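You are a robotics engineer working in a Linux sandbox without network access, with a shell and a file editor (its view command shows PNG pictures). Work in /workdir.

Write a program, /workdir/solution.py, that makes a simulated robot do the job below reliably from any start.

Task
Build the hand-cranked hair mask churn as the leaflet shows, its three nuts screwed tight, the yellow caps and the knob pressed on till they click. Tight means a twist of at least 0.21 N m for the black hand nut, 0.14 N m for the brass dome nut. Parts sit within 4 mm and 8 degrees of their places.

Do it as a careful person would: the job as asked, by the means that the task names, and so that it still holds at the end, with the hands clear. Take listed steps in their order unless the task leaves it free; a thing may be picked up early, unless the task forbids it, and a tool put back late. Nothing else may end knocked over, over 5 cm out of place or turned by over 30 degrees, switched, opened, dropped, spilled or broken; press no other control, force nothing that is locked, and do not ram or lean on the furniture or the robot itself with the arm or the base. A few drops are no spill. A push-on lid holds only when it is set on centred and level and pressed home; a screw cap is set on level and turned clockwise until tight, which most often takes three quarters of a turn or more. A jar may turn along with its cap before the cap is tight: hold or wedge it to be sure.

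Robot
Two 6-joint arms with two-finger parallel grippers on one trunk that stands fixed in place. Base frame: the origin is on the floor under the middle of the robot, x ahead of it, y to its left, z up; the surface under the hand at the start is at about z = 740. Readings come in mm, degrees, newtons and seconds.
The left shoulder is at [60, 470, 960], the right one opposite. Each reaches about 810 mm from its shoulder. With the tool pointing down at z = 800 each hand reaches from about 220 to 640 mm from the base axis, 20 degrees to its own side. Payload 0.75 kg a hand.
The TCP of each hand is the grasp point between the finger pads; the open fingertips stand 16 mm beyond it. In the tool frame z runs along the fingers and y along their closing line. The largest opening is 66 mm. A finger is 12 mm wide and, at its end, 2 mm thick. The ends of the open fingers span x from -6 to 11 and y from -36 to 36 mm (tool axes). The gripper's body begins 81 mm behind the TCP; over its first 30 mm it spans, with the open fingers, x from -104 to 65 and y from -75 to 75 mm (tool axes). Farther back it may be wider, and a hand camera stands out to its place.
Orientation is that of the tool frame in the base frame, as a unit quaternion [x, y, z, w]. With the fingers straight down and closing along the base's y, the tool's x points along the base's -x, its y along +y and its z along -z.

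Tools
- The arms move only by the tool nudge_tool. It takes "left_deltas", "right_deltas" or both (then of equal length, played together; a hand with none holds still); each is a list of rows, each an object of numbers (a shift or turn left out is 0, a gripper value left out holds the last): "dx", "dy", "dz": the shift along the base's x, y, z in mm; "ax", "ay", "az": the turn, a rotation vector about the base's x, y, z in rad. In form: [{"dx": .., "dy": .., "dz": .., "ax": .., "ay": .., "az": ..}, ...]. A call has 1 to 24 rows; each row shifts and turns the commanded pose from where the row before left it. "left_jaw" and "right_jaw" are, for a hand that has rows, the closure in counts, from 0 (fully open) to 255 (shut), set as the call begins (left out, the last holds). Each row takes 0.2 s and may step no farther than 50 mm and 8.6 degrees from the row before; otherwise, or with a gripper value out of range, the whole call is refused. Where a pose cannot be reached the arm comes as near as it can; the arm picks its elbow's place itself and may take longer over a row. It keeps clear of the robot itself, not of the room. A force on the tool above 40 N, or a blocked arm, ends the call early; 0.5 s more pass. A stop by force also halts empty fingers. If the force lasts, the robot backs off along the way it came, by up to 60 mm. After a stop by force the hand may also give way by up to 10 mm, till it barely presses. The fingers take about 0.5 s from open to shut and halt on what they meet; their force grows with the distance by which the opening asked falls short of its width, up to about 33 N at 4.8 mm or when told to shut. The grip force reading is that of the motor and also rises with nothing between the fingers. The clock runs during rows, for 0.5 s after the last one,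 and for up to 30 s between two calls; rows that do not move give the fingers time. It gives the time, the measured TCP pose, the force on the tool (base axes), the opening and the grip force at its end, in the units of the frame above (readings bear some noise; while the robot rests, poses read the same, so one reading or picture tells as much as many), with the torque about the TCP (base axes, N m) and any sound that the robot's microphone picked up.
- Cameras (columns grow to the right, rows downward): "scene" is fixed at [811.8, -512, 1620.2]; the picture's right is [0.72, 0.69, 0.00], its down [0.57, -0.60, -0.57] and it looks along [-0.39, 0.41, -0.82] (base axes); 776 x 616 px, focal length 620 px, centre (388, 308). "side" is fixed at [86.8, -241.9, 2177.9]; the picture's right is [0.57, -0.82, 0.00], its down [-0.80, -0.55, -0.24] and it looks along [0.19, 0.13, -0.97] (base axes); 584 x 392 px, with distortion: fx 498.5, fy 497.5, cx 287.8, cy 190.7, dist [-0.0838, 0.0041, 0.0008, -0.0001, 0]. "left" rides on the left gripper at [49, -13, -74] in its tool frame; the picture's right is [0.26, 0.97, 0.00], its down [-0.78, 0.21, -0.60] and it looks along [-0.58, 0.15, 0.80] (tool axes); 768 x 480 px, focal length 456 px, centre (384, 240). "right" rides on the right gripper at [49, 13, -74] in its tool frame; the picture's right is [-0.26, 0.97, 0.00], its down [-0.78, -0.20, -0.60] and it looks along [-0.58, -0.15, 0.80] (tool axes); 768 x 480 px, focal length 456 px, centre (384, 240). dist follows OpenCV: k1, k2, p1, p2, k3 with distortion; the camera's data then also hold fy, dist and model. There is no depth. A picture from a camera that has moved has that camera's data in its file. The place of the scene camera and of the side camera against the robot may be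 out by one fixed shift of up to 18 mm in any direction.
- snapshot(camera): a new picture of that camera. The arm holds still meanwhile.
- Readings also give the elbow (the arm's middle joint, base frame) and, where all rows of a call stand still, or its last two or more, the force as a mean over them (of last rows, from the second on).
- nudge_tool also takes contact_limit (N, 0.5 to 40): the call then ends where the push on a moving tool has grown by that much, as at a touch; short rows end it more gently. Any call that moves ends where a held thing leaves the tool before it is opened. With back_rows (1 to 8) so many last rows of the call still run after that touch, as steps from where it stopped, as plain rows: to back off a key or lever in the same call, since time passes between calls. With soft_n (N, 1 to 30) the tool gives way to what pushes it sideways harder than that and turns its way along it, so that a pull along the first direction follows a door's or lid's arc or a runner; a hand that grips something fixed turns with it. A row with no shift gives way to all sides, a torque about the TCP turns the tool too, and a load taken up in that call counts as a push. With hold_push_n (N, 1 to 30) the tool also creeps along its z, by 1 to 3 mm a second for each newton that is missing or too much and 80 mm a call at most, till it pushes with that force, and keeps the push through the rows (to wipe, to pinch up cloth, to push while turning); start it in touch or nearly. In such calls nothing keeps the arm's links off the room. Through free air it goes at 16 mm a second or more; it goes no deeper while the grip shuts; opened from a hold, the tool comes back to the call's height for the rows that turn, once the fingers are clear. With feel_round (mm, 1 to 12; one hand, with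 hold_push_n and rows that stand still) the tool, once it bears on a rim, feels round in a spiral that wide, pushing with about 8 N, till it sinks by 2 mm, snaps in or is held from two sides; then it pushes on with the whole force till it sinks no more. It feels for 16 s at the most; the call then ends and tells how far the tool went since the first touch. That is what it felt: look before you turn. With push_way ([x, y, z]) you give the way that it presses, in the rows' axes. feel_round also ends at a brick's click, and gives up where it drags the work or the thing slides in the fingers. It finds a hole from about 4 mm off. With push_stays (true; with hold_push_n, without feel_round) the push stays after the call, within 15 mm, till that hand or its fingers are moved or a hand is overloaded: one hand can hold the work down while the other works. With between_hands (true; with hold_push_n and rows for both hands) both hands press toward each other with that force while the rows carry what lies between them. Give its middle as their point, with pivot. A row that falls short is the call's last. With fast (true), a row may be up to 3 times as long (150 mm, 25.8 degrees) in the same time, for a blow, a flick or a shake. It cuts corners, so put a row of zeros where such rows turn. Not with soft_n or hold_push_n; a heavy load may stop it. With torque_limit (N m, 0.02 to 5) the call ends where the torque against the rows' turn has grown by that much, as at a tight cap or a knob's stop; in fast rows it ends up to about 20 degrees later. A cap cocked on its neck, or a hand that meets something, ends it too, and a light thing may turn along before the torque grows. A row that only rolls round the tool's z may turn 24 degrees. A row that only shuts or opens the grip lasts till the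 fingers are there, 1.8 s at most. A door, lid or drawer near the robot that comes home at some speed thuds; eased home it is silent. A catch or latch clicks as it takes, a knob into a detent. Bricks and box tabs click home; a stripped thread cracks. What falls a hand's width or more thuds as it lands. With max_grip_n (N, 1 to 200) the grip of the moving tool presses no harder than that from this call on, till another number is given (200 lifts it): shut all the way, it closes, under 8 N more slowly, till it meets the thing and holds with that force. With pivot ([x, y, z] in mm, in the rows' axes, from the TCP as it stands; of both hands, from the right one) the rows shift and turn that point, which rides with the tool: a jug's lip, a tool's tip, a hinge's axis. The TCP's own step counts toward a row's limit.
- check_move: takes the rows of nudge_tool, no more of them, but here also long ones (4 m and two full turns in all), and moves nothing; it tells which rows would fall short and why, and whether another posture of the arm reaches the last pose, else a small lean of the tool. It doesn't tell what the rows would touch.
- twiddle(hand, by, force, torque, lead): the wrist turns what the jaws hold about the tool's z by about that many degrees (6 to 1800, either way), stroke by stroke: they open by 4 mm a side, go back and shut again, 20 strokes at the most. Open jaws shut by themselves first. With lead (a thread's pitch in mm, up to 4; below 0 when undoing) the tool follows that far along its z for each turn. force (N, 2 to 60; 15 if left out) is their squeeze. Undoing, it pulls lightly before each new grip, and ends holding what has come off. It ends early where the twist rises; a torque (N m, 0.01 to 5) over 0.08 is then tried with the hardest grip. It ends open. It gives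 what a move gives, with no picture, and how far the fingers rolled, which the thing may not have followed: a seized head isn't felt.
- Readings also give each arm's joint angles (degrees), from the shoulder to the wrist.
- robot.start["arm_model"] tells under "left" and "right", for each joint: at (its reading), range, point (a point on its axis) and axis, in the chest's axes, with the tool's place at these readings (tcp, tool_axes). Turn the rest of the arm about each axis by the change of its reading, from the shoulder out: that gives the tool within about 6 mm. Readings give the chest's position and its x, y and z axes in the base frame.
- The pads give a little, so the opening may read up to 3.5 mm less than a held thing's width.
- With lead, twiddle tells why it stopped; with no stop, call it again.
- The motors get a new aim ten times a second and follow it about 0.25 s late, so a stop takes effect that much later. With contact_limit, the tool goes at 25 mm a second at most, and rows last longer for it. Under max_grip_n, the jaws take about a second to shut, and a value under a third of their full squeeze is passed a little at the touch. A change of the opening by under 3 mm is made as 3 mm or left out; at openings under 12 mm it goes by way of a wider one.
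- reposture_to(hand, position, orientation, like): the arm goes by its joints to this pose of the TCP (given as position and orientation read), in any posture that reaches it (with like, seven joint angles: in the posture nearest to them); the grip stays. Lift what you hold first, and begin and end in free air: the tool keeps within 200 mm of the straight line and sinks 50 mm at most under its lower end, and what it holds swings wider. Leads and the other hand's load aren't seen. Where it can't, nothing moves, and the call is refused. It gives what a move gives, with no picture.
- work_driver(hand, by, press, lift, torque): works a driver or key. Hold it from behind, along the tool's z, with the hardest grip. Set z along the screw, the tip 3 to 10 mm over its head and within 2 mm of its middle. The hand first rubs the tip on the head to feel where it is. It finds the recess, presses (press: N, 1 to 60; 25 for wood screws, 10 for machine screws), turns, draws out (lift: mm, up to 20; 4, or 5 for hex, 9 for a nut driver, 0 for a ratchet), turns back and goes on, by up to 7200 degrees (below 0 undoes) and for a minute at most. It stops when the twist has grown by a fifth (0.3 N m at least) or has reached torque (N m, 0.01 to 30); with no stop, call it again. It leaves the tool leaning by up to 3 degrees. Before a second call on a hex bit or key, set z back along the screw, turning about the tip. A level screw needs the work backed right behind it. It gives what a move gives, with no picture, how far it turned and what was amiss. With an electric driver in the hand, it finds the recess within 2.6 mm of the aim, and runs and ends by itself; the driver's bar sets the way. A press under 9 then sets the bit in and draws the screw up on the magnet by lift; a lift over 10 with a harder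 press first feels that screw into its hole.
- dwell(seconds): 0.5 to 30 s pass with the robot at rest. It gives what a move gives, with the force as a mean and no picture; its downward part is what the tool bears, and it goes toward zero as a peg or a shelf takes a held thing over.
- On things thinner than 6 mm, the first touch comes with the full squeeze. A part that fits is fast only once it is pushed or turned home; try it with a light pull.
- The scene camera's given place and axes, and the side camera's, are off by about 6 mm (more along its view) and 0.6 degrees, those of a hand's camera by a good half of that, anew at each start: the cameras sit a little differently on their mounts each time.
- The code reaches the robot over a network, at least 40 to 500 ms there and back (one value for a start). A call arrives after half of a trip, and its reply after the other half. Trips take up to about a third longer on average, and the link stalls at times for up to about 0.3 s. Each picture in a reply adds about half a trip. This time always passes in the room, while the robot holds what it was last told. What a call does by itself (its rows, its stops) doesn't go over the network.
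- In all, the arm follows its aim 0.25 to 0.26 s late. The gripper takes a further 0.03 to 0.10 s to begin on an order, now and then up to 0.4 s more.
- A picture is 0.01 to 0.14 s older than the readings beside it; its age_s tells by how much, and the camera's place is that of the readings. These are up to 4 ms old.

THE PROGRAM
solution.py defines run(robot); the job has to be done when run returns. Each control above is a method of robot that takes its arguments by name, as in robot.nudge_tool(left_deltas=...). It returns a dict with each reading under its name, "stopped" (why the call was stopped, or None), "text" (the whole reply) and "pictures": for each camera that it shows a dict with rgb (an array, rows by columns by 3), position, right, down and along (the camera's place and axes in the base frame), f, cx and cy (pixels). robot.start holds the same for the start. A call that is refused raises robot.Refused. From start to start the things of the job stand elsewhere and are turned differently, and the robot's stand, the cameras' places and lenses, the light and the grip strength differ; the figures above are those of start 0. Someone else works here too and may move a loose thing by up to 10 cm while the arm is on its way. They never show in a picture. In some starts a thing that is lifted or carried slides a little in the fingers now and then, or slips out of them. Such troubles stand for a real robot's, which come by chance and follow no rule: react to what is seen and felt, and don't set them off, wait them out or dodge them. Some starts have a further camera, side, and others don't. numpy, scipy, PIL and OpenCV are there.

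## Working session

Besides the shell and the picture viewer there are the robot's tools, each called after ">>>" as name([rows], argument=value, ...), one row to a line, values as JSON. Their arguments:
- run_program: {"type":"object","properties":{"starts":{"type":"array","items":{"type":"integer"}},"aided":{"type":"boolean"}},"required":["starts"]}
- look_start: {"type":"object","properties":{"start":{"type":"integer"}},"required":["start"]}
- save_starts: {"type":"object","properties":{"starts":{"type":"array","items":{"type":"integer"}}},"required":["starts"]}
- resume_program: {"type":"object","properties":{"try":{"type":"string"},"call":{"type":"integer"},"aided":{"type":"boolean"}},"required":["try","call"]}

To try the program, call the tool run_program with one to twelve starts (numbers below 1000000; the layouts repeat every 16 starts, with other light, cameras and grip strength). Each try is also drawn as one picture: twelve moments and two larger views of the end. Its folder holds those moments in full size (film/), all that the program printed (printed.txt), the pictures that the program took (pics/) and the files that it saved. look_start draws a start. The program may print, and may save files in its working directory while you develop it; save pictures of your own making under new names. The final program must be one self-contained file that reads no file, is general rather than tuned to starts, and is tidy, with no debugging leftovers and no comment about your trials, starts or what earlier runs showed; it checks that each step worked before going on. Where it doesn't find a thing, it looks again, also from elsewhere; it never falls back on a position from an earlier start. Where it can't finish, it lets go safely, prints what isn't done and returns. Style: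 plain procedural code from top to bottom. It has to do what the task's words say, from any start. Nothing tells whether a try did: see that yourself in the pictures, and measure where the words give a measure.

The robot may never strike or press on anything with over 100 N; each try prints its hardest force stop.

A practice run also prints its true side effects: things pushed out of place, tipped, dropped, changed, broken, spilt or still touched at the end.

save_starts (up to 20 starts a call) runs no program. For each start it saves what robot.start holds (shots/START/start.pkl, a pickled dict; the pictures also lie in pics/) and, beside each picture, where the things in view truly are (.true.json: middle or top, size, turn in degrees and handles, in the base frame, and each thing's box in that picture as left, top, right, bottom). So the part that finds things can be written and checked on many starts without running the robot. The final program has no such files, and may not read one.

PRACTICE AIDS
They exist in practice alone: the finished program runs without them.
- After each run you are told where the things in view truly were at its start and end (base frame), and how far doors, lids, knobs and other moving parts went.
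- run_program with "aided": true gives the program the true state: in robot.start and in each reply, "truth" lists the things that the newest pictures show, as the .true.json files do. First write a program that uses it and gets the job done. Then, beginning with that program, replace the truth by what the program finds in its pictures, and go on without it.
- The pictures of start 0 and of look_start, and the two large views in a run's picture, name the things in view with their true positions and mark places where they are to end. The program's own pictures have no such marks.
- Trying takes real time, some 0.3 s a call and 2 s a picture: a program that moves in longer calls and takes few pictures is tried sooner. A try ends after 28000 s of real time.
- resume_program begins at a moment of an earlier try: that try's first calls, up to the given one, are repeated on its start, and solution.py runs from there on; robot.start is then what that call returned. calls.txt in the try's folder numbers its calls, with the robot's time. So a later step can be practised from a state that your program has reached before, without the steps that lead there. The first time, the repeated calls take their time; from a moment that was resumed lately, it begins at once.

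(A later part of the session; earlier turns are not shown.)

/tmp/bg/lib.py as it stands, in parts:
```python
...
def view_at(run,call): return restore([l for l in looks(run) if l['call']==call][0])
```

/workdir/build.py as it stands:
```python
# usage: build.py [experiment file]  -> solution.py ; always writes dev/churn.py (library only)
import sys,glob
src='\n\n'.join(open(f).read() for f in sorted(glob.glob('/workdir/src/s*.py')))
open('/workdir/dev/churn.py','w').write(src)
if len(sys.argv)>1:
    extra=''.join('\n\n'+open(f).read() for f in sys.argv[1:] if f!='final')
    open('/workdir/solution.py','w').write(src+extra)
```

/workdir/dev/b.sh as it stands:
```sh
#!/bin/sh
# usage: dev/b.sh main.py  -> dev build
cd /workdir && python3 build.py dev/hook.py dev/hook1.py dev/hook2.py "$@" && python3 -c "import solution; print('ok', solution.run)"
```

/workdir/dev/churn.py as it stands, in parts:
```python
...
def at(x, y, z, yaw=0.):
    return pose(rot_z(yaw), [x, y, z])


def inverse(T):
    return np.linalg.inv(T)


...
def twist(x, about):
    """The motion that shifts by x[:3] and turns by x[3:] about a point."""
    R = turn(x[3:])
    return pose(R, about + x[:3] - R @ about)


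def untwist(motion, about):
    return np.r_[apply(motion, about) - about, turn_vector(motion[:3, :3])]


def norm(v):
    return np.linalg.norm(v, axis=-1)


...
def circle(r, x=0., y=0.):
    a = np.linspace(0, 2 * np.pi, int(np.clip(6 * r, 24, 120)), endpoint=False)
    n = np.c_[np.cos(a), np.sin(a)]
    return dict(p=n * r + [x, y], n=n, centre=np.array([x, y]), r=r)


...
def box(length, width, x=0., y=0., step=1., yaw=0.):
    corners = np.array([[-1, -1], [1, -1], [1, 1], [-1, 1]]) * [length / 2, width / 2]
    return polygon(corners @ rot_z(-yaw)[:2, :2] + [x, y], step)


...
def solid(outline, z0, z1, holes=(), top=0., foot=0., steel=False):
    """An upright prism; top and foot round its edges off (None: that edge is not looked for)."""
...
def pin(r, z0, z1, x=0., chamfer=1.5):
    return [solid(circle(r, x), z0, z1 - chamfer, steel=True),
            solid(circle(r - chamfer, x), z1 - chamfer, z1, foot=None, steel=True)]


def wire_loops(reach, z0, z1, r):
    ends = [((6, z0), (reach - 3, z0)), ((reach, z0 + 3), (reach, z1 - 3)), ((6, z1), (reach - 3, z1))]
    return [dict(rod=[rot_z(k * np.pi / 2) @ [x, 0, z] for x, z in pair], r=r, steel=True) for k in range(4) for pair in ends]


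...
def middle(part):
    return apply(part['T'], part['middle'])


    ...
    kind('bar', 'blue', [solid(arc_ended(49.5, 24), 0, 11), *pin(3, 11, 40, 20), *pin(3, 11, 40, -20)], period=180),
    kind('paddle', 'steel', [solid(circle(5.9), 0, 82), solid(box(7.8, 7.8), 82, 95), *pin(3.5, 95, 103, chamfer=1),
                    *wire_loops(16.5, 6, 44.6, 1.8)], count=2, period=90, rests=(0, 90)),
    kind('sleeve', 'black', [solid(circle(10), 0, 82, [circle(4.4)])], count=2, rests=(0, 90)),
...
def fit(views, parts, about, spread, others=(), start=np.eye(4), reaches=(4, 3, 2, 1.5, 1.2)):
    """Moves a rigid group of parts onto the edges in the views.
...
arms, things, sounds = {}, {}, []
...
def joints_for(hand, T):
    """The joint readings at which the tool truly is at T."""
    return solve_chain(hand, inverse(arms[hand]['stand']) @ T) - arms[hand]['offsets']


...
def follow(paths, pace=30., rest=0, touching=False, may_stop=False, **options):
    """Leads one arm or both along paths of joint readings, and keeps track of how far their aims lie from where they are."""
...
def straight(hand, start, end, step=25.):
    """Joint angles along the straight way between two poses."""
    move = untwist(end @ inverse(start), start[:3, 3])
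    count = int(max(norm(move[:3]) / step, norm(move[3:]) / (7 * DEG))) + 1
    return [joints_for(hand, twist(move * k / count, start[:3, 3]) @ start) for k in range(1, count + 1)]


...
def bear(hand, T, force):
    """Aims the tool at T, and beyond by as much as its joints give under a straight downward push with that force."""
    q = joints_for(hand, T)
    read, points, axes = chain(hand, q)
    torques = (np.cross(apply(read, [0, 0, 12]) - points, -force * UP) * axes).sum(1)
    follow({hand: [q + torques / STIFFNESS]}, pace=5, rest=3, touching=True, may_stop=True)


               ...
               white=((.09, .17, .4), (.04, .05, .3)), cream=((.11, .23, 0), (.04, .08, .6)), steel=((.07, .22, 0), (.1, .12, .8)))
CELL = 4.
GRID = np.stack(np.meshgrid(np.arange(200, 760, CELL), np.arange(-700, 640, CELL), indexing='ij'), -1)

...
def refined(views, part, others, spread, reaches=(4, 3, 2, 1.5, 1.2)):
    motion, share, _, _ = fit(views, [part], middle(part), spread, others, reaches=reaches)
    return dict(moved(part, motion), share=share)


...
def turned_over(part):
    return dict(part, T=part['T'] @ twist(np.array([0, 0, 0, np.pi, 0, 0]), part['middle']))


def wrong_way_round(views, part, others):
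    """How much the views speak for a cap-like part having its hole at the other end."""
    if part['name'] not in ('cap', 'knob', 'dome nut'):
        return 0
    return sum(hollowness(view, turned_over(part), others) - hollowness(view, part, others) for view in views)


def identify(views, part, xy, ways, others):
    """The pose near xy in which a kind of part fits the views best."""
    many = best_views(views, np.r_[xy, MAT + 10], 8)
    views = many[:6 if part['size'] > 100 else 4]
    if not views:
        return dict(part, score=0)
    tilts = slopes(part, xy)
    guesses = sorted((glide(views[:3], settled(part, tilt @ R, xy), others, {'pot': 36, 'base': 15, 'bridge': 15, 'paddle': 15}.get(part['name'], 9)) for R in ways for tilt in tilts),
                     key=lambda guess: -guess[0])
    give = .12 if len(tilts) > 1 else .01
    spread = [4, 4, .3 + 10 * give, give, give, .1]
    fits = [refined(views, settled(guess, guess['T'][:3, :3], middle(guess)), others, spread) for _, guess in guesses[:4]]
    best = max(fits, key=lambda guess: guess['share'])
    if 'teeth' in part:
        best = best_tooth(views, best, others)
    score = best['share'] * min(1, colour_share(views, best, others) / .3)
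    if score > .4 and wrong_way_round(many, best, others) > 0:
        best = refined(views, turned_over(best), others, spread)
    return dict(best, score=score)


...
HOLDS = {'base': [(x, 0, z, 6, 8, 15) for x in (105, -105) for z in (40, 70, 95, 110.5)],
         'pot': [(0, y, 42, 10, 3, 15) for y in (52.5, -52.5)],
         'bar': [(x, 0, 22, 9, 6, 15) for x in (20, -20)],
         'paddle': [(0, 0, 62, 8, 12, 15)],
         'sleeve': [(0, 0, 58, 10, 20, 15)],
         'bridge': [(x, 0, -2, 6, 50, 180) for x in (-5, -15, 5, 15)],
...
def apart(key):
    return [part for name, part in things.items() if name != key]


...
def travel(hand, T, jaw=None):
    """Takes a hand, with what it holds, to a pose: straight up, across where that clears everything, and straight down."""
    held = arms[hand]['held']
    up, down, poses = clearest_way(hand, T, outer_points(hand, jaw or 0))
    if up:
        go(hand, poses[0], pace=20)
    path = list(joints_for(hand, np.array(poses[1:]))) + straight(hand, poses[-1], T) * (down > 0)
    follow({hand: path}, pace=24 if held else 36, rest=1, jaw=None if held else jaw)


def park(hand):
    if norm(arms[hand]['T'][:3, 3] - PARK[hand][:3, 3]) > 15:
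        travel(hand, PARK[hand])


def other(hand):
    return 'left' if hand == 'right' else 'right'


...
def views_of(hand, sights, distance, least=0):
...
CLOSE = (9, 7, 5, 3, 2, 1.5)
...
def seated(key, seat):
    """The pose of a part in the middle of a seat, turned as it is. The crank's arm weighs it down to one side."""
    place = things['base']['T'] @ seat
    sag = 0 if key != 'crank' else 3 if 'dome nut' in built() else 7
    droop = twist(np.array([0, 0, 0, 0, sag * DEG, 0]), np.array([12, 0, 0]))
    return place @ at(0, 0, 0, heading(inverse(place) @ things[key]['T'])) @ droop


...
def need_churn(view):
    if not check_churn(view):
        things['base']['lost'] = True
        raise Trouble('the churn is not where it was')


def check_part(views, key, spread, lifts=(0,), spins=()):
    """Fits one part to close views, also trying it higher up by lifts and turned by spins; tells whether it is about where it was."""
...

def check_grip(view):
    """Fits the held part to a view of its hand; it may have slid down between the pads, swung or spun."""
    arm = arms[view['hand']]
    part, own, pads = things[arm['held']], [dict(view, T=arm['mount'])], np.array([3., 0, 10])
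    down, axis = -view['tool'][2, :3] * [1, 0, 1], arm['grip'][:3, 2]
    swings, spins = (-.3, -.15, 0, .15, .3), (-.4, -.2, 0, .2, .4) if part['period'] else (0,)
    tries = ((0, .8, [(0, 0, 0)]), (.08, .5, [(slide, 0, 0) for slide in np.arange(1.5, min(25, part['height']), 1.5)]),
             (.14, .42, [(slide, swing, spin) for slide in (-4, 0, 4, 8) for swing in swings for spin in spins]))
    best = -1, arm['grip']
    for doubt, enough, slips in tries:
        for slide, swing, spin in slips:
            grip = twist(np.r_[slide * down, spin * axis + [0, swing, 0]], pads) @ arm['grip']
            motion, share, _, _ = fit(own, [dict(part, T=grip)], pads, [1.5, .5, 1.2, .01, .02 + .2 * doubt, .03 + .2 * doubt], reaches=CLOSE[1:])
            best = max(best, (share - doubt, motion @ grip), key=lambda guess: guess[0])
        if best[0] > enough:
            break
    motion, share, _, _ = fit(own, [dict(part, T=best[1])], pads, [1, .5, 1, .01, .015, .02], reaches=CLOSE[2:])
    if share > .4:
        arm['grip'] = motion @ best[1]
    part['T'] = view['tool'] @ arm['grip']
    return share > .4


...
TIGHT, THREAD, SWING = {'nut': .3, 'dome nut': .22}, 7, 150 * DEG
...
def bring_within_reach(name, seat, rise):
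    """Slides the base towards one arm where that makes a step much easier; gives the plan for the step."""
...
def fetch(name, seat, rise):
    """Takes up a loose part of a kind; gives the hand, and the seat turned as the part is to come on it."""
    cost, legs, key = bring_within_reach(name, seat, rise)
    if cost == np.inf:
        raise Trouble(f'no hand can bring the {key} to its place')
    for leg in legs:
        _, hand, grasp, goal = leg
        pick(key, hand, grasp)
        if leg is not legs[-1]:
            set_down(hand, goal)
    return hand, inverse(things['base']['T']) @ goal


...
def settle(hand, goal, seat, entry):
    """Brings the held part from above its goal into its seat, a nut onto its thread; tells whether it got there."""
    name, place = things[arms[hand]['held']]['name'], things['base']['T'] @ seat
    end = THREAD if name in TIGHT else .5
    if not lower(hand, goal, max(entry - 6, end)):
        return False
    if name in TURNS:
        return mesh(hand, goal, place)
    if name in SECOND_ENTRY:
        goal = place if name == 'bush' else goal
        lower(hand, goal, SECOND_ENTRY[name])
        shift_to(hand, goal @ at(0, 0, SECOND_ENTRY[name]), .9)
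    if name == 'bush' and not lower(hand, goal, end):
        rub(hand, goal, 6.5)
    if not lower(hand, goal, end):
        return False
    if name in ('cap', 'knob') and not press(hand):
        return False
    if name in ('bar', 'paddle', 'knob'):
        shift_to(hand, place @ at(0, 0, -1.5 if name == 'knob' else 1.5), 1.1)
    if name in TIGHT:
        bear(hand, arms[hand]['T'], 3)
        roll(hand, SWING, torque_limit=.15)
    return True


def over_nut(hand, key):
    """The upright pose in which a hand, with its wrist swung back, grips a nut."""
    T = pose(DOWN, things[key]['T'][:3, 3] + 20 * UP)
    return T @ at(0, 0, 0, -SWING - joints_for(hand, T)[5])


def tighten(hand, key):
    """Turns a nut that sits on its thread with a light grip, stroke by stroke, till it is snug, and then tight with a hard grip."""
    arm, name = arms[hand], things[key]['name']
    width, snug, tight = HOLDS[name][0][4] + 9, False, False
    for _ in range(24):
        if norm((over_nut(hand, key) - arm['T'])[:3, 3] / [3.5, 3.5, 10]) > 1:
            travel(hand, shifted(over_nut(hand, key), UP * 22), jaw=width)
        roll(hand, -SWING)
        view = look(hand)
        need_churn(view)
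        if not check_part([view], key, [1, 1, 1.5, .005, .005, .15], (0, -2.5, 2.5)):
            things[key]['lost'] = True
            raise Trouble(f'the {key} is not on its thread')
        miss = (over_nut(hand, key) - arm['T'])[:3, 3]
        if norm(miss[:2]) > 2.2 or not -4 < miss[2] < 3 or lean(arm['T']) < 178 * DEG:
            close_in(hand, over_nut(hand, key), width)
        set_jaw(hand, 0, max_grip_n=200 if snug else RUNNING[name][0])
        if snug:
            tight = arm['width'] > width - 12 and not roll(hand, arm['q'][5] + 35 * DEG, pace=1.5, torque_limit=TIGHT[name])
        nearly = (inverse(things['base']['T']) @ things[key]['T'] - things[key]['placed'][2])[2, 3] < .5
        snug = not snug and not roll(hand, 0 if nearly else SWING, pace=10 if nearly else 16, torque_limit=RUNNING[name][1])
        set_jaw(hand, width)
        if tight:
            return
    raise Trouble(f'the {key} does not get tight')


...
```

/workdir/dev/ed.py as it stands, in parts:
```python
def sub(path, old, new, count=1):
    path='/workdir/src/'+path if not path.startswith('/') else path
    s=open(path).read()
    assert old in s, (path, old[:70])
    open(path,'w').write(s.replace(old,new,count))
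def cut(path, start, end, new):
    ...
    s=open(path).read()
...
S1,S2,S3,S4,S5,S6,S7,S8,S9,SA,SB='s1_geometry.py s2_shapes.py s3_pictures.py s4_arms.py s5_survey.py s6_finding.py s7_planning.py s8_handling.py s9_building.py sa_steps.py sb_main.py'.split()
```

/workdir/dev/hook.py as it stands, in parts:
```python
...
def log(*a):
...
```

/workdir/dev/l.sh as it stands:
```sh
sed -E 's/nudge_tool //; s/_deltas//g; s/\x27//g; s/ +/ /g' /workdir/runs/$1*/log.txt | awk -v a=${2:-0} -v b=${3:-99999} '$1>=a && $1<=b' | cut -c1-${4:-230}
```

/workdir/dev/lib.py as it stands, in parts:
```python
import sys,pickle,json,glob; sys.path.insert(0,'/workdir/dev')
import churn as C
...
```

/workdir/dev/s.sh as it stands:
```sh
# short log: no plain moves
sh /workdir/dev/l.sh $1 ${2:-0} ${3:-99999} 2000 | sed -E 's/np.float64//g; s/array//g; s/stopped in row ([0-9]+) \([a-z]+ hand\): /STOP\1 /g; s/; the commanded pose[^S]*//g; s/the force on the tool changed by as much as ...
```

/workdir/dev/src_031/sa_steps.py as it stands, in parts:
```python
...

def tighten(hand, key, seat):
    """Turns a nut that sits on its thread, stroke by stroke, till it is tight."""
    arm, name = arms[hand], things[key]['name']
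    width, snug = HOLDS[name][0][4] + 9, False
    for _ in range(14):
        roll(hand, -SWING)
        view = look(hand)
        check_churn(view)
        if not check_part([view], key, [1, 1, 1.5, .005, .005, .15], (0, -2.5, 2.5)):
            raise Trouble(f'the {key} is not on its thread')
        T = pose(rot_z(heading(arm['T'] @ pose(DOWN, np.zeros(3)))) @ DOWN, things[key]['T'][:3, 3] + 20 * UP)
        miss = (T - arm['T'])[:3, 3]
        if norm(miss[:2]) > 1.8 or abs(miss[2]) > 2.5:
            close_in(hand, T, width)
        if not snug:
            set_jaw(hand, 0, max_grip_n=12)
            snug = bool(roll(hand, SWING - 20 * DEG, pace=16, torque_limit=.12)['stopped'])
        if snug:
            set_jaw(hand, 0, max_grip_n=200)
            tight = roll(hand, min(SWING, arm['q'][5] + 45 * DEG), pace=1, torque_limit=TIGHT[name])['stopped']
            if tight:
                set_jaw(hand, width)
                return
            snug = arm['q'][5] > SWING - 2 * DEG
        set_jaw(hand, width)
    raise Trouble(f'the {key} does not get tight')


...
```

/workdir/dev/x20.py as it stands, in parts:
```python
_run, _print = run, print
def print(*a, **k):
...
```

```bash
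cd /workdir; sh dev/s.sh 036_start17 400 457 150 | grep -v -E "^[0-9]+ \{.*jaw: (1[0-9][0-9])\}"; sh dev/s.sh 036_start17 1170 1263 150 | grep -v -E "^[0-9]+ \{.*jaw: (1[0-9][0-9])\}"
```

```text
403 hover 20 [ 0.3 0.3 19. ]
404 grip True ((0.78), 159) [-0. 0. 0.] [-0. -0. 0.1]
404 churn True ((0.61), 498) [ 0.4 0. -0.3] [ 0. -0. 0.] z -0.4
404 aimed nut 2 left [ 0.3 0.6 19.3] mine [105.2 0.6 135.3] yaw -0.1 tilt 0.2 | host | cam [16.2 55.6 97.1]
406 lower 7 True [-0.1 0.2 8.1] [ 1.6 -1.1 10.3]
406 lower 7 True [-0.1 0.2 8.1] [ 1.6 -1.1 10.3]
407 bear 3 [104.9 0.3 116.1] [-2.7 1.3 7.5]
408 {left: 7, torque_limit: 0.15} t=852 l p=[456. 179.4 882. ] F=[ 1.4 -2.4 4.7] w=28.0 g=33.4 
408 roll 157.7 [ 0.1 0.3 -0.4 0. -0. ] M [-0.29, 0.2, 0.03] tilt 0.4 True
411 roll -299.2 [ 0.1 0.5 -0.1 -0.1 0. ] M [-0.04, 0.01, 0.0] tilt 0.4 True
412 churn True ((0.67), 195) [-1.3 0.2 -0.5] [ 0.1 0. -0.2] z -0.9
412 part nut 2 True 0.82 [1.1 0. 0.5] [-0.1 0.1 -1. ] at [104.7 -0.6 116.3] tool [-0.1 0.8 14.7]
415 {left: 1, max_grip_n: 12, left_jaw: 255} t=865 l p=[455. 179.6 881.3] F=[-0.3 1.2 4.3] w=28.6 g=9.8 
416 {left: 19, torque_limit: 0.12} t=869 l p=[455.3 179.2 880.1] F=[-0.2 0.1 -0.3] w=28.3 g=9.9 
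416 roll 299.3 [-0.1 0.2 -0.1 0.1 0. ] M [-0.06, 0.01, 0.05] tilt 0.2 True
418 roll -299.2 [ 0.1 0.1 0.2 0. -0.4] M [-0.04, -0.1, -0.04] tilt 0.3 True
419 churn True ((0.67), 185) [ 0.4 0.1 -0.1] [ 0. 0. -0.] z -1.0
419 part nut 2 True 0.65 [-0. -0.1 -0.9] [-0. 0. -2.4] at [104.5 -0.6 115.4] tool [-1.2 -0.2 15.9]
422 {left: 1, max_grip_n: 12, left_jaw: 255} t=880 l p=[455.3 179.1 881.3] F=[-3.9 2.8 1.2] w=29.4 g=9.6 
423 {left: 19, torque_limit: 0.12} t=885 l p=[455.7 179.2 880.1] F=[-0.7 0.2 2.4] w=29.4 g=9.7 
423 roll 299.8 [-0. 0.1 0.1 0.2 -0.2] M [-0.02, -0.15, 0.05] tilt 0.3 True
425 roll -299.8 [-0. 0. 0. 0.1 0.3] M [0.0, 0.0, -0.02] tilt 0.6 True
426 churn True ((0.67), 184) [-0.4 0.1 0. ] [-0. -0. -0.1] z -1.0
426 part nut 2 True 0.86 [-0. -0.1 -1.1] [-0. 0. -9.1] at [104.5 -0.5 114.2] tool [-1.2 -0.5 17.8]
427 {left: 1, max_grip_n: 12, left_jaw: 255} t=892 l p=[454.8 180.6 878.7] F=[-0.7 0.2 0.5] w=29.1 g=9.8 
428 {left: 19, torque_limit: 0.12} t=898 l p=[454.2 179.4 877.6] F=[ 0.2 -0.9 5. ] w=29.1 g=10.3 
428 roll 299.3 [-0.1 0.3 -0.2 0. 0.3] M [-0.02, 0.0, 0.03] tilt 0.7 True
430 roll -299.4 [ 0. 0. -0.2 -0.1 0.4] M [0.1, 0.05, -0.02] tilt 0.5 True
431 churn True ((0.67), 192) [-0. 0. -0.] [0. 0. 0.1] z -1.0
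431 part nut 2 True 0.83 [-0. -0. -1.] [-0. 0. 14.2] at [104.5 -0.5 113.3] tool [-0.7 -0.4 17.6]
432 {left: 1, max_grip_n: 12, left_jaw: 255} t=905 l p=[454.6 180.2 877.6] F=[-1.8 1.5 -0.1] w=28.0 g=9.3 
433 {left: 19, torque_limit: 0.12} t=912 l p=[453.9 179.6 876.6] F=[ 2. -2. 5.5] w=28.0 g=9.8 
433 roll 299.0 [-0.2 0.1 0. 0.2 0.1] M [0.06, 0.0, 0.02] tilt 0.8 True
435 roll -299.5 [ 0. 0. -0. -0. 0.3] M [-0.01, 0.0, 0.0] tilt 0.8 True
436 churn True ((0.66), 197) [-0.3 0.4 -0.2] [ 0. -0. 0.1] z -1.1
436 part nut 2 True 0.69 [-0.1 0.2 -1.4] [-0. 0. 8.7] at [104.7 -0.4 111.8] tool [-1. -0.3 17.7]
437 {left: 1, max_grip_n: 12, left_jaw: 255} t=920 l p=[454.4 180.6 876.5] F=[-1.5 0.5 -0.8] w=29.1 g=9.8 
438 {left: 19, torque_limit: 0.12} t=927 l p=[453.4 179.7 875.6] F=[-2.4 -0.1 2.6] w=29.1 g=9.9 
438 roll 299.3 [-0.2 0.1 -0.1 0.2 0.2] M [0.02, -0.12, -0.02] tilt 1.0 True
440 roll -299.1 [ 0.1 -0. 0. -0.1 0. ] M [-0.07, -0.07, -0.03] tilt 0.8 True
441 churn True ((0.65), 201) [-0.3 -0.2 -0.3] [-0. 0. 0.1] z -1.4
441 part nut 2 True 0.69 [ 0.1 -0.1 -0.7] [-0.1 -0. -1.9] at [104.6 -0.5 111.1] tool [-0.7 -0. 18.2]
442 {left: 1, max_grip_n: 12, left_jaw: 255} t=934 l p=[454.6 180.4 876. ] F=[ 1.2 -0.2 0.2] w=29.4 g=10.0 
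443 {left: 19, torque_limit: 0.12} t=940 l p=[453.9 179.5 875.3] F=[-2.2 1.1 -0.4] w=29.4 g=9.8 
443 roll 298.8 [-0.2 0. 0.1 0.2 -0.1] M [-0.03, -0.08, 0.06] tilt 0.8 True
445 roll -299.2 [ 0.2 -0. -0. -0.1 0.2] M [0.09, 0.13, -0.01] tilt 0.9 True
446 churn True ((0.64), 206) [-0.1 0.8 0.2] [ 0. -0. 0.1] z -1.2
446 part nut 2 True 0.85 [ 0.1 -0.2 -0.9] [ 0. 0.1 -0.2] at [104.3 -0.6 110.2] tool [-0.8 0.4 18.7]
447 {left: 1, max_grip_n: 12, left_jaw: 255} t=948 l p=[454.1 180.4 875.5] F=[ 0.4 -0.5 0.6] w=28.6 g=9.6 
448 {left: 19, torque_limit: 0.12} t=952 l p=[454.9 181.1 875.1] F=[-1.8 2.3 0.3] w=28.3 g=9.3 STOP16 the torque grew by the amount asked
448 roll 212.6 [-0. 0.1 -0.1 0.4 -0. ] M [-0.11, -0.15, -0.13] tilt 0.9 False
450 roll -211.9 [-0. 0. -0. 0. -0.2] M [-0.11, -0.1, -0.01] tilt 0.8 True
451 churn True ((0.64), 215) [ 0.5 -0.2 -0. ] [0. 0. 0.1] z -1.2
451 part nut 2 True 0.86 [ 0. 0.2 -0.5] [-0. 0.1 5.6] at [104.5 -0.6 109.7] tool [ 0.2 0.6 18.8]
452 {left: 1, max_grip_n: 200, left_jaw: 255} t=958 l p=[454.5 179.5 875.1] F=[0.2 0.5 0.6] w=27.7 g=32.7 
453 {left: 24, torque_limit: 0.3} t=960 l p=[454.6 179.6 875.1] F=[ 1.5 -1. 2.4] w=27.7 g=32.7 STOP4 the torque grew by the amount asked
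453 roll 2.2 [ 0. 0.1 -0.1 -0. 0.1] M [0.14, 0.31, -0.02] tilt 0.9 False
457 churn True ((0.67), 453) [ 0.4 -0.9 1. ] [0. 0. 0.1] z -0.2
457 part nut 2 True 0.86 [-0.1 -0.1 0.2] [ 0.1 0.4 -1.9] at [104.9 0.1 108.2] tool [ 7.1 1.3 37.2]
457 verify nut 2 0.86 mine [105. -0. 116.] yaw -146.2 tilt 0.0
457 DONE 7 nut t=963 12:09
457 plan nut [450.7 77.2] inf []
457 plan nut [446.7 73.2] 3.8 [(right, (3.8), tilt, 0, ([428.5, -30.2, 855.8]))]
457 plan nut [454.7 13.2] 1.4 [(right, (1.4), tilt, 0, ([454.8, -91.8, 855.8]))]
1170 {right: 1, max_grip_n: 200, right_jaw: 255} t=2458 r p=[ 480.6 -256.9 766.8] F=[1.2 0.5 5.2] w=22.7 g=33.5 
1174 grip True ((0.95), 52) [ 0.2 0.1 -0.7] [-0.1 0. -0.1]
1174 churn True ((0.68), 574) [-0.1 0.3 -0.2] [ 0.2 -0.1 0. ] z -0.6
1180 hover 17 [ 0.6 -0.6 15.8]
1181 grip True ((0.9), 53) [ 0. -0. -0.] [-0. -0. 0.]
1181 churn True ((0.62), 546) [-0.2 -0. -0. ] [-0. -0. 0.] z -0.6
1182 hover 17 [-0.3 0.7 18.1]
1183 grip True ((0.93), 53) [ 0. 0. -0.] [-0.1 -0.1 -0. ]
1183 churn True ((0.64), 575) [-0.1 0.1 0.1] [-0. -0. 0.] z -0.5
1183 aimed dome nut right [-0.4 0.6 18. ] mine [-45.2 0.8 188.5] yaw -14.9 tilt 0.3 | host | cam [-23.9 46.9 93.3]
1184 lower 7 True [-0.2 0.4 7.8] [2.9 0.6 2.2]
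1184 lower 7 True [-0.2 0.4 7.8] [2.9 0.6 2.2]
1185 bear 3 [-45.2 0.4 169.5] [-5.4 -5.3 4.6]
1186 {right: 7, torque_limit: 0.15} t=2498 r p=[ 457.3 -111.2 934.8] F=[-3.5 -2.6 2.4] w=22.7 g=33.3 
1186 roll 151.4 [ 0.1 0.3 -0.5 -0.3 0.1] M [0.15, -0.14, 0.04] tilt 0.3 True
1189 roll -299.3 [-0. 0.4 -0.4 0. 0.7] M [0.01, -0.15, 0.02] tilt 0.7 True
1190 churn True ((0.63), 539) [ 0.1 -0.5 -0.2] [-0. -0.1 -0.2] z -0.7
1190 part dome nut True 0.94 [0.3 0.1 0.2] [0. 0. 0.1] at [-44.8 -0.7 169.2] tool [-0.2 -0.4 15.9]
1193 {right: 1, max_grip_n: 19, right_jaw: 255} t=2510 r p=[ 457.7 -111.6 933.6] F=[-0.1 -1.9 1.5] w=23.2 g=20.2 
1194 {right: 19, torque_limit: 0.1} t=2515 r p=[ 457.1 -111.6 932.5] F=[-3.5 -3.3 -0.4] w=23.2 g=19.6 
1194 roll 299.5 [ 0. 0. 0.1 0.1 -0. ] M [0.15, 0.0, 0.02] tilt 0.7 True
1196 roll -299.2 [ 0. -0. 0.6 0.1 -0.6] M [0.09, -0.12, -0.02] tilt 0.6 True
1197 churn True ((0.61), 523) [-0. 0.3 0.2] [0. 0. 0.2] z -0.5
1197 part dome nut True 0.95 [ 0.1 0.1 -0.8] [ 0. -0. 0.2] at [-44.6 -0.8 168.4] tool [-1. -0.7 12.9]
1200 {right: 1, max_grip_n: 19, right_jaw: 255} t=2526 r p=[ 457.1 -111.9 934.6] F=[0.9 0. 3.6] w=23.0 g=19.3 
1201 {right: 19, torque_limit: 0.1} t=2530 r p=[ 456.8 -111.8 933.5] F=[ 0.5 -0.2 -0.7] w=22.7 g=18.9 
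1201 roll 299.9 [ 0.1 -0.1 0.4 -0.1 -0.4] M [0.04, 0.19, 0.03] tilt 0.4 True
1203 roll -299.2 [-0. 0.2 -0.4 0.1 0.7] M [0.07, -0.01, 0.01] tilt 0.8 True
1204 churn True ((0.61), 503) [-0.2 -0. -0.3] [-0. 0. 0.] z -0.8
1204 part dome nut True 0.88 [-0.2 0. -1.2] [ 0. -0. 0.2] at [-44.6 -0.7 167.2] tool [ 0.2 -1.5 17.9]
1205 {right: 1, max_grip_n: 19, right_jaw: 255} t=2537 r p=[ 456. -112. 933.4] F=[-7.2 -6.2 0.3] w=23.0 g=19.3 
1206 {right: 19, torque_limit: 0.1} t=2542 r p=[ 456.6 -113.3 932.4] F=[-6.5 -7.2 -0.3] w=22.7 g=19.1 
1206 roll 299.4 [-0.1 -0.2 0.6 0. -0.6] M [0.16, -0.14, 0.01] tilt 0.6 True
1208 roll -299.3 [ 0.1 0.4 -0.9 -0.1 0.7] M [0.12, -0.15, 0.0] tilt 0.9 True
1209 churn True ((0.61), 511) [-0.1 -0.2 -0.1] [-0. -0. -0.] z -0.9
1209 part dome nut True 0.83 [-0. -0. -1.2] [-0. 0. -0.1] at [-44.7 -0.6 166. ] tool [ 0.4 -0.6 19.6]
1210 {right: 1, max_grip_n: 19, right_jaw: 255} t=2549 r p=[ 457.6 -111.6 933.6] F=[-0.2 -0.2 0.5] w=23.2 g=19.4 
1211 {right: 19, torque_limit: 0.1} t=2554 r p=[ 457. -111.6 932.7] F=[-0.1 -1.4 -0.4] w=23.2 g=20.0 
1211 roll 299.0 [ 0. -0.3 0.8 0.1 -0.7] M [0.02, 0.14, 0.04] tilt 0.5 True
1213 roll -299.0 [-0. 0.2 -0.4 -0.1 0.9] M [0.13, -0.11, 0.02] tilt 1.0 True
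1214 churn True ((0.59), 502) [ 0. 0.2 -0.1] [0. 0. 0.1] z -1.0
1214 part dome nut True 0.84 [-0.1 0.1 -0.8] [ 0. -0. 0.2] at [-44.5 -0.6 165.2] tool [ 0.8 -1.4 19.8]
1215 {right: 1, max_grip_n: 19, right_jaw: 255} t=2561 r p=[ 456.8 -112.1 933.3] F=[-4.5 -2.6 0.3] w=23.0 g=19.2 
1216 {right: 19, torque_limit: 0.1} t=2566 r p=[ 457. -112.3 932.5] F=[-2.1 -3.1 -0.4] w=23.0 g=18.4 
1216 roll 299.2 [-0. -0.2 0.6 0. -0.7] M [0.19, -0.04, 0.01] tilt 0.5 True
1218 roll -298.9 [ 0. -0. -0.2 0.1 0.5] M [0.08, -0.05, 0.01] tilt 0.7 True
1219 churn True ((0.63), 498) [ 0.2 -0.1 0.5] [-0. -0. -0.2] z -0.5
1219 part dome nut True 0.82 [ 0.2 -0.2 -1.1] [ 0. -0. 0.2] at [-44.7 -0.7 164.1] tool [ 0. -1.6 20.9]
1220 {right: 1, max_grip_n: 19, right_jaw: 255} t=2572 r p=[ 455.9 -112.2 933.5] F=[-6.6 -5.2 0.5] w=22.7 g=19.3 
1221 {right: 19, torque_limit: 0.1} t=2579 r p=[ 456.7 -112.9 932.4] F=[-7.3 -6.1 0.1] w=22.7 g=18.7 
1221 roll 298.9 [-0.2 0. 0.3 0.1 -0.3] M [0.15, -0.24, 0.05] tilt 0.6 True
1223 roll -298.7 [ 0.1 0.2 -0.5 -0.2 0.7] M [-0.02, 0.11, 0.03] tilt 0.8 True
1224 churn True ((0.63), 532) [-0.7 -0.8 -0.2] [-0. 0. -0.2] z -0.7
1224 part dome nut True 0.85 [-0.2 0.2 -1.3] [-0. 0. -0.1] at [-44.5 -0.5 162.7] tool [ 0.4 -0. 22.3]
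1225 {right: 1, max_grip_n: 19, right_jaw: 255} t=2586 r p=[ 457.4 -111.8 932.9] F=[-2.4 -2.9 0.4] w=23.0 g=19.2 
1226 {right: 19, torque_limit: 0.1} t=2590 r p=[ 457.5 -112.1 931.9] F=[2.8 3.4 2.5] w=23.0 g=18.1 STOP15 the torque grew by the amount asked
1226 roll 205.4 [-0.3 -0.2 0.5 0.8 -0.5] M [-0.18, 0.02, -0.11] tilt 0.9 False
1228 roll -204.9 [ 0.1 0.4 -1.2 -0.5 1.3] M [-0.1, 0.12, -0.02] tilt 0.7 True
1229 churn True ((0.61), 564) [1. 0.3 0.4] [ 0.1 -0. 0. ] z -0.3
1229 part dome nut True 0.88 [ 0.1 0. -0.3] [-0. 0. -0.1] at [-44.5 -0.6 162.4] tool [ 0.8 0.9 23.4]
1230 {right: 1, max_grip_n: 200, right_jaw: 255} t=2595 r p=[ 457.9 -111.7 933.8] F=[-2.3 -1.6 0.6] w=22.7 g=33.0 
1231 {right: 24, torque_limit: 0.22} t=2601 r p=[ 457.9 -111.9 933.8] F=[4.2 3.3 3.2] w=22.7 g=32.6 STOP11 the torque grew by the amount asked
1231 roll 12.9 [-0. 0.1 -0.2 0. 0.3] M [-0.17, 0.14, -0.06] tilt 0.8 False
1234 churn True ((0.69), 1038) [-0.9 1.3 0. ] [0.1 0.3 0.3] z -0.3
1234 part dome nut True 0.95 [ 0.1 0. -0.1] [ 0.1 -0. -0. ] at [-45. -0.1 161.9] tool [ 5.1 13.4 41.2]
1234 part crank True 0.82 [ 0.4 -0.1 -0.1] [ 0.2 1.1 -0.2] at [-45.1 -0.4 150.5] tool [-15.6 1.2 52.1]
1234 verify dome nut 0.95 mine [-45. -0.1 170.5] yaw -165.9 tilt 0.0
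1234 DONE 18 dome nut t=2604 13:06
1234 plan knob [453.4 -69.8] 3.9 [(right, (3.9), tilt, 50, ([ 408.7, -115. , 906.7]))]
1238 part knob True 0.93 [-1.2 -1.4 -0.7] [-0.8 -0.7 -0. ] at [-233.5 147.4 10.2] tool [-25.4 28.6 27.3]
1238 wrong way knob 0 1
1242 {right: 1, max_grip_n: 200, right_jaw: 255} t=2625 r p=[ 325.9 -324.7 761.8] F=[-2.6 0.1 3.4] w=21.0 g=33.0 
1246 grip True ((0.82), 87) [ 0.2 -0.1 -0.2] [ 0. -0.3 -0.1]
1246 churn True ((0.76), 181) [ 0.9 -0.8 -1.6] [ 0. -0.2 -0.3] z -1.9
1246 part crank True 0.76 [-0. 1.9 0.3] [ 0.1 0.7 -0.8] at [-43.1 0.1 150.9] tool [61.7 45. 44.6]
1250 hover 25 [ 0.4 -0.5 23.9]
1251 grip True ((0.87), 87) [ 0.1 0.1 -0.1] [ 0. 0.3 -0.3]
1251 churn True ((0.78), 211) [0.3 0.7 1.1] [ 0.1 -0. -0. ] z -0.8
1251 aimed knob right [ 0.7 0.1 22.9] mine [-41.6 47.7 196.9] yaw 88.3 tilt 2.6 | host mine [-42.5 19.6 163.1] yaw 88.1 tilt 2.3 true [-44. 20. 163.] 
1253 lower 11 True [ 0.5 1.3 11. ] [-0.7 -0.7 1. ]
1254 lower 0.5 True [-0.1 0.9 2. ] [2.5 1.2 2.3]
1255 {right: 10} t=2653 r p=[ 413.3 -114.8 930.1] F=[-1. 0.8 22.9] w=21.0 g=32.8 heard: snap
1255 bear 24 [-42.8 46. 156.9] [-1. 0.8 22.9]
1256 shifted [ 0.3 -0.5 1.8]
1261 churn True ((0.8), 457) [ 0.9 -0.1 0.5] [ 0.2 -0.2 0.1] z -0.3
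1261 part knob True 0.81 [-0.6 1.5 0.2] [ 0.2 -0.3 -0. ] at [-43.5 45.6 159.2] tool [-49.4 58.4 32.3]
1261 part crank True 0.8 [0.5 0.3 0.6] [ 0.3 0.7 -1.5] at [-44.7 -0.5 151.2] tool [-8.4 56.7 40.3]
1261 part knob True 0.8 [-0.3 1.3 0.3] [ 0.2 -0.7 -0. ] at [-43.7 45.3 159.3] tool [-49.3 58.2 31.9]
1261 verify knob 0.8 mine [-43.8 45.5 175.3] yaw 90.1 tilt 0.7
1261 DONE 19 knob t=2661 13:08
1263 PRINT The churn is built.
```

```bash
cd /workdir/dev; export OMP_NUM_THREADS=1; cat > /tmp/e.py <<'E'
import sys; sys.path.insert(0,'/workdir/dev')
from ed import *
sub(S2,"""[solid(circle(5.9), 0, 82), solid(box(7.8, 7.8), 82, 95), *pin(3.5, 95, 103, chamfer=1),
                    *wire_loops(16.5, 6, 44.6, 1.8)]""","""[solid(circle(5.9), 0, 82), solid(box(7.5, 7.5), 82, 94.1), *pin(3.5, 94.1, 103, chamfer=1),
                    *wire_loops(16.35, 6.5, 48.4, 1.9)]""")
cut(S8,"    swings, spins = (-.3","    motion, share, _, _ = fit(own, [dict(part, T=best[1])]","""    spins = (-.2, -.1, 0, .1, .2) if part['period'] else (0,)
    slips = [(slide, 0, 0) for slide in np.arange(-3, min(25, part['height']), 3)]
    slips += [(slide, swing, spin) for slide in (-2, 3) for swing in np.linspace(-.3, .3, 7) for spin in spins]
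    motion, share, count, _ = fit(own, [dict(part, T=arm['grip'])], pads, [1.5, .5, 1.2, .01, .02, .03], reaches=CLOSE[1:])
    best = share * count / (count + 10), motion @ arm['grip']
    for slide, swing, spin in slips:
        grip = twist(np.r_[slide * down, spin * axis + [0, swing, 0]], pads) @ arm['grip']
        motion, share, count, _ = fit(own, [dict(part, T=grip)], pads, [3, .5, 2.5, .01, .05, .06], reaches=(18, 13, *CLOSE))
        best = max(best, (share * count / (count + 10) - .045 - .004 * abs(slide), motion @ grip), key=lambda guess: guess[0])
""")
cut(S7,"    path = list(joints_for(hand, np.array(poses[1:])))","def park(hand)","""    follow({hand: joints_for(hand, np.array(poses[1:]))}, pace=24 if held else 36, rest=1, jaw=None if held else jaw)
    if down:
        follow({hand: [joints_for(hand, poses[-1]), *straight(hand, poses[-1], T)]}, pace=20, rest=1)


""")
sub(S6,"""    if score > .4 and wrong_way_round(many, best, others) > 0:
        best = refined(views, turned_over(best), others, spread)
    return dict(best, score=score)""","""    reversal = wrong_way_round(many, best, others) if score > .4 else 0
    if reversal > 0:
        best = refined(views, turned_over(best), others, spread)
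    return dict(best, score=score, unsure=part['name'] in CAPS and abs(reversal) < .3)""")
sub(S6,"    if part['name'] not in ('cap', 'knob', 'dome nut'):","    if part['name'] not in CAPS:")
sub(S6,"CELL = 4.\n","CAPS = ('cap', 'knob', 'dome nut')\nCELL = 4.\n")
sub(S8,"def check_grip(view):",'''def check_ends(key):
    """Looks from close by, and from several sides, which end of a cap-like part has the hole."""
    point, reversal = middle(things[key]), 0
    hand = 'left' if point[1] > 0 else 'right'
    park(other(hand))
    for yaw in (15, 75, -45, 135):
        for view in views_of(hand, [(point, yaw)] * (abs(reversal) < .12), 170):
            if check_part([view], key, [3, 3, .7, .05, .05, .05]):
                reversal += wrong_way_round([view], things[key], apart(key))
    things[key] = dict(turned_over(things[key]) if reversal > 0 else things[key], unsure=False)


def check_grip(view):''')
sub(SA,"""    cost, legs, key = bring_within_reach(name, seat, rise)
""","""    for key in [key for key, part in things.items() if part['name'] == name and part.get('unsure')]:
        check_ends(key)
    cost, legs, key = bring_within_reach(name, seat, rise)
""")
sub(SA,"""    if name in ('bar', 'paddle', 'knob'):""","""    if name == 'bridge':
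        bear(hand, arms[hand]['T'], 12)
    if name in ('bar', 'paddle', 'knob'):""")
cut(SA,"def tighten(hand, key):","        if norm((over_nut",'''def tighten(hand, key, seat):
    """Turns a nut that sits on its thread with a light grip, stroke by stroke, till it is snug, and then tight with a hard grip."""
    arm, name = arms[hand], things[key]['name']
    width, snug, tight = HOLDS[name][0][4] + 9, False, False
    for _ in range(24):
        things[key]['T'] = seated(key, seat) @ at(0, 0, np.clip(clearance(key, seat), 0, THREAD + 1))
''')
sub(SA,"not -4 < miss[2] < 3","abs(miss[2]) > 2.7")
sub(SA,"        nearly = (inverse(things['base']['T']) @ things[key]['T'] - things[key]['placed'][2])[2, 3] < .5\n","        nearly = clearance(key, seat) < .5\n")
sub(SA,"def over_nut(hand, key):",'''def clearance(key, seat):
    """How far a part is above a seat."""
    return (inverse(things['base']['T'] @ seat) @ things[key]['T'])[2, 3]


def over_nut(hand, key):''')
sub(SA,"        tighten(hand, key)\n","        tighten(hand, key, seat)\n")
E
python3 /tmp/e.py; python3 ../build.py; cat > t_tmp.py <<'E'
from lib import *
v=view_at('036_start17',953); arm=arms[v['hand']]; g=arm['grip']; print(check_grip(v),untwist(arm['grip']@inverse(g),np.array([3.,0,10])))
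v=view_at('036_start19',486); need_churn(v); key='nut'; seat=things[key]['placed'][2]; things[key]['T']=seated(key,seat)@at(0,0,np.clip(clearance(key,seat),0,THREAD+1)); print(check_part([v], key, [1, 1, 1.5, .005, .005, .15], (0, -2.5, 2.5)),things[key]['share'],clearance(key,seat))
E
python3 t_tmp.py; python3 t_dry.py 1
```

```text
True [-3.67  0.21  1.67  0.   -0.    0.02]
True 0.8139541222023096 7.954217606641009
1 1 [] 67 {'rows': 3842, 'calls': 557, 'strokes': 6} [458,-26,90] pot:L15 <<claw -57 line_up<close_in<slide_base<slide_>> bar:L20 pad:L25 pad:L20 sle:L5 sle:R10 sle:L10 [458,74,90] bri:L15 nut:R-0 nut:L-0 [453,14,90] nut:R-0 col:R15 bus:L20 bus:L10 gea:R-35 gea:R15 gea:L15 cap:R25 cap:R50 big:R20 cra:R20 [453,-66,90] dom:R-0 kno:R50
```

```bash
cd /workdir/dev; cat > stat.py <<'E'
import re,sys,glob
for r in sys.argv[1:]:
    r=glob.glob('/workdir/runs/'+r+'*')[0]; out=[]; aims=fails=hov=0; fmax=0; last=0; fat=0; stops=0
    for l in open(r+'/log.txt'):
        if ' aimed ' in l: aims+=1
        if ' hover ' in l: hov+=1
        if re.match(r'\d+ lower \S+ False',l): fails+=1
        if 'passed its limit' in l: stops+=1
        for m in re.finditer(r'F=\[(.+?)\]',l):
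            f=sum(float(x)**2 for x in m.group(1).split())**.5
            if f>fmax: fmax,fat=f,l.split()[0]
        m=re.match(r'(\d+) DONE (\d+) (.+?) t=',l)
        if m:
            n=int(m.group(1)); out.append(f"{m.group(3)[:4]}:{n-last}"+(f" a{aims}" if aims>1 else '')+(f" f{fails}" if fails else '')+(f" F{fmax:.0f}@{fat}" if fmax>20 and m.group(3) not in('cap','knob') else '')+(f" S{stops}" if stops else '')); last=n; aims=fails=hov=fmax=stops=0
    print(r.split('/')[-1],' | '.join(out))
E
mv stat.py t_stat.py; python3 t_stat.py 033_start12 033_start5 034_start0 035_start3 035_start4 036_start17 036_start19
```

```text
033_start12 pot:94 | bar:41 | padd:33 | padd:32 | slee:55 | slee:39 | brid:114 a5 f4 | nut:126 | nut:96 | coll:31 | bush:34 | bush:31 | gear:27 | gear:61 a2 f1 | cap:33 | cap:28 | big :52 | cran:55 a2 | dome:127 a2 f1 | knob:76
033_start5 pot:94 | bar:32 | padd:31 | padd:26 | slee:52 | slee:41 | brid:32 | nut:147 a2 f1 | nut:98 | coll:29 | bush:33 | bush:25 | gear:30 | gear:52 | cap:28 | cap:29 | big :31 | cran:88 | dome:164 a3 f2 | knob:312 a19 f19
034_start0 pot:95 | bar:93 a2 f1 | padd:27 | padd:56 | slee:54 | slee:38 | brid:99 a2 f1 | nut:135 a2 f1 | nut:118 | coll:38 | bush:31 | bush:65 a3 f2 | gear:30 | gear:28 | cap:30 | cap:26 | big :30 | cran:25 | dome:149
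035_start3 pot:109 | bar:61 | padd:30 | padd:33 | slee:35 | slee:51
035_start4 pot:98 | bar:32 | padd:29 | padd:35 | slee:52 | slee:34 | brid:38 | nut:135 a2 f1 | nut:109 a4 f3 | coll:31 | bush:33 f1 | bush:32 | gear:25 | gear:48 | cap:34 | cap:41 | big :35 | cran:74 a2 f8
036_start17 pot:95 | bar:44 | padd:30 | padd:27 | slee:50 | slee:39 | brid:84 a2 f1 | nut:88 | nut:105 | coll:29 | bush:34 | bush:30 | gear:27 | gear:45 | cap:57 a3 S7 | cap:150 a7 f6 | big :175 a5 f34 F25@945 | cran:25 | dome:100 | knob:27
036_start19 pot:95 | bar:64 F20@111 | padd:29 | padd:33 | slee:43 | slee:50 | brid:142 a3 f2
```

```bash
cd /workdir && export OMP_NUM_THREADS=1 && sh dev/b.sh dev/x20.py && wc -l src/*.py && ls runs | tail -12 && ps aux | grep python | head
```

```text
ok <function run at 0x7f47a0ef76a0>
   96 src/s1_geometry.py
  117 src/s2_shapes.py
  195 src/s3_pictures.py
  259 src/s4_arms.py
   46 src/s5_survey.py
  274 src/s6_finding.py
  260 src/s7_planning.py
  331 src/s8_handling.py
  102 src/s9_building.py
  314 src/sa_steps.py
   39 src/sb_main.py
 2033 total
030_start5
031_start2
031_start5
032_start5
033_start12
033_start5
034_start0
034_start3
035_start3
035_start4
036_start17
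036_start19
agent    10337  0.0  0.0   4320  2640 ?        S    13:42   0:00 grep python
```

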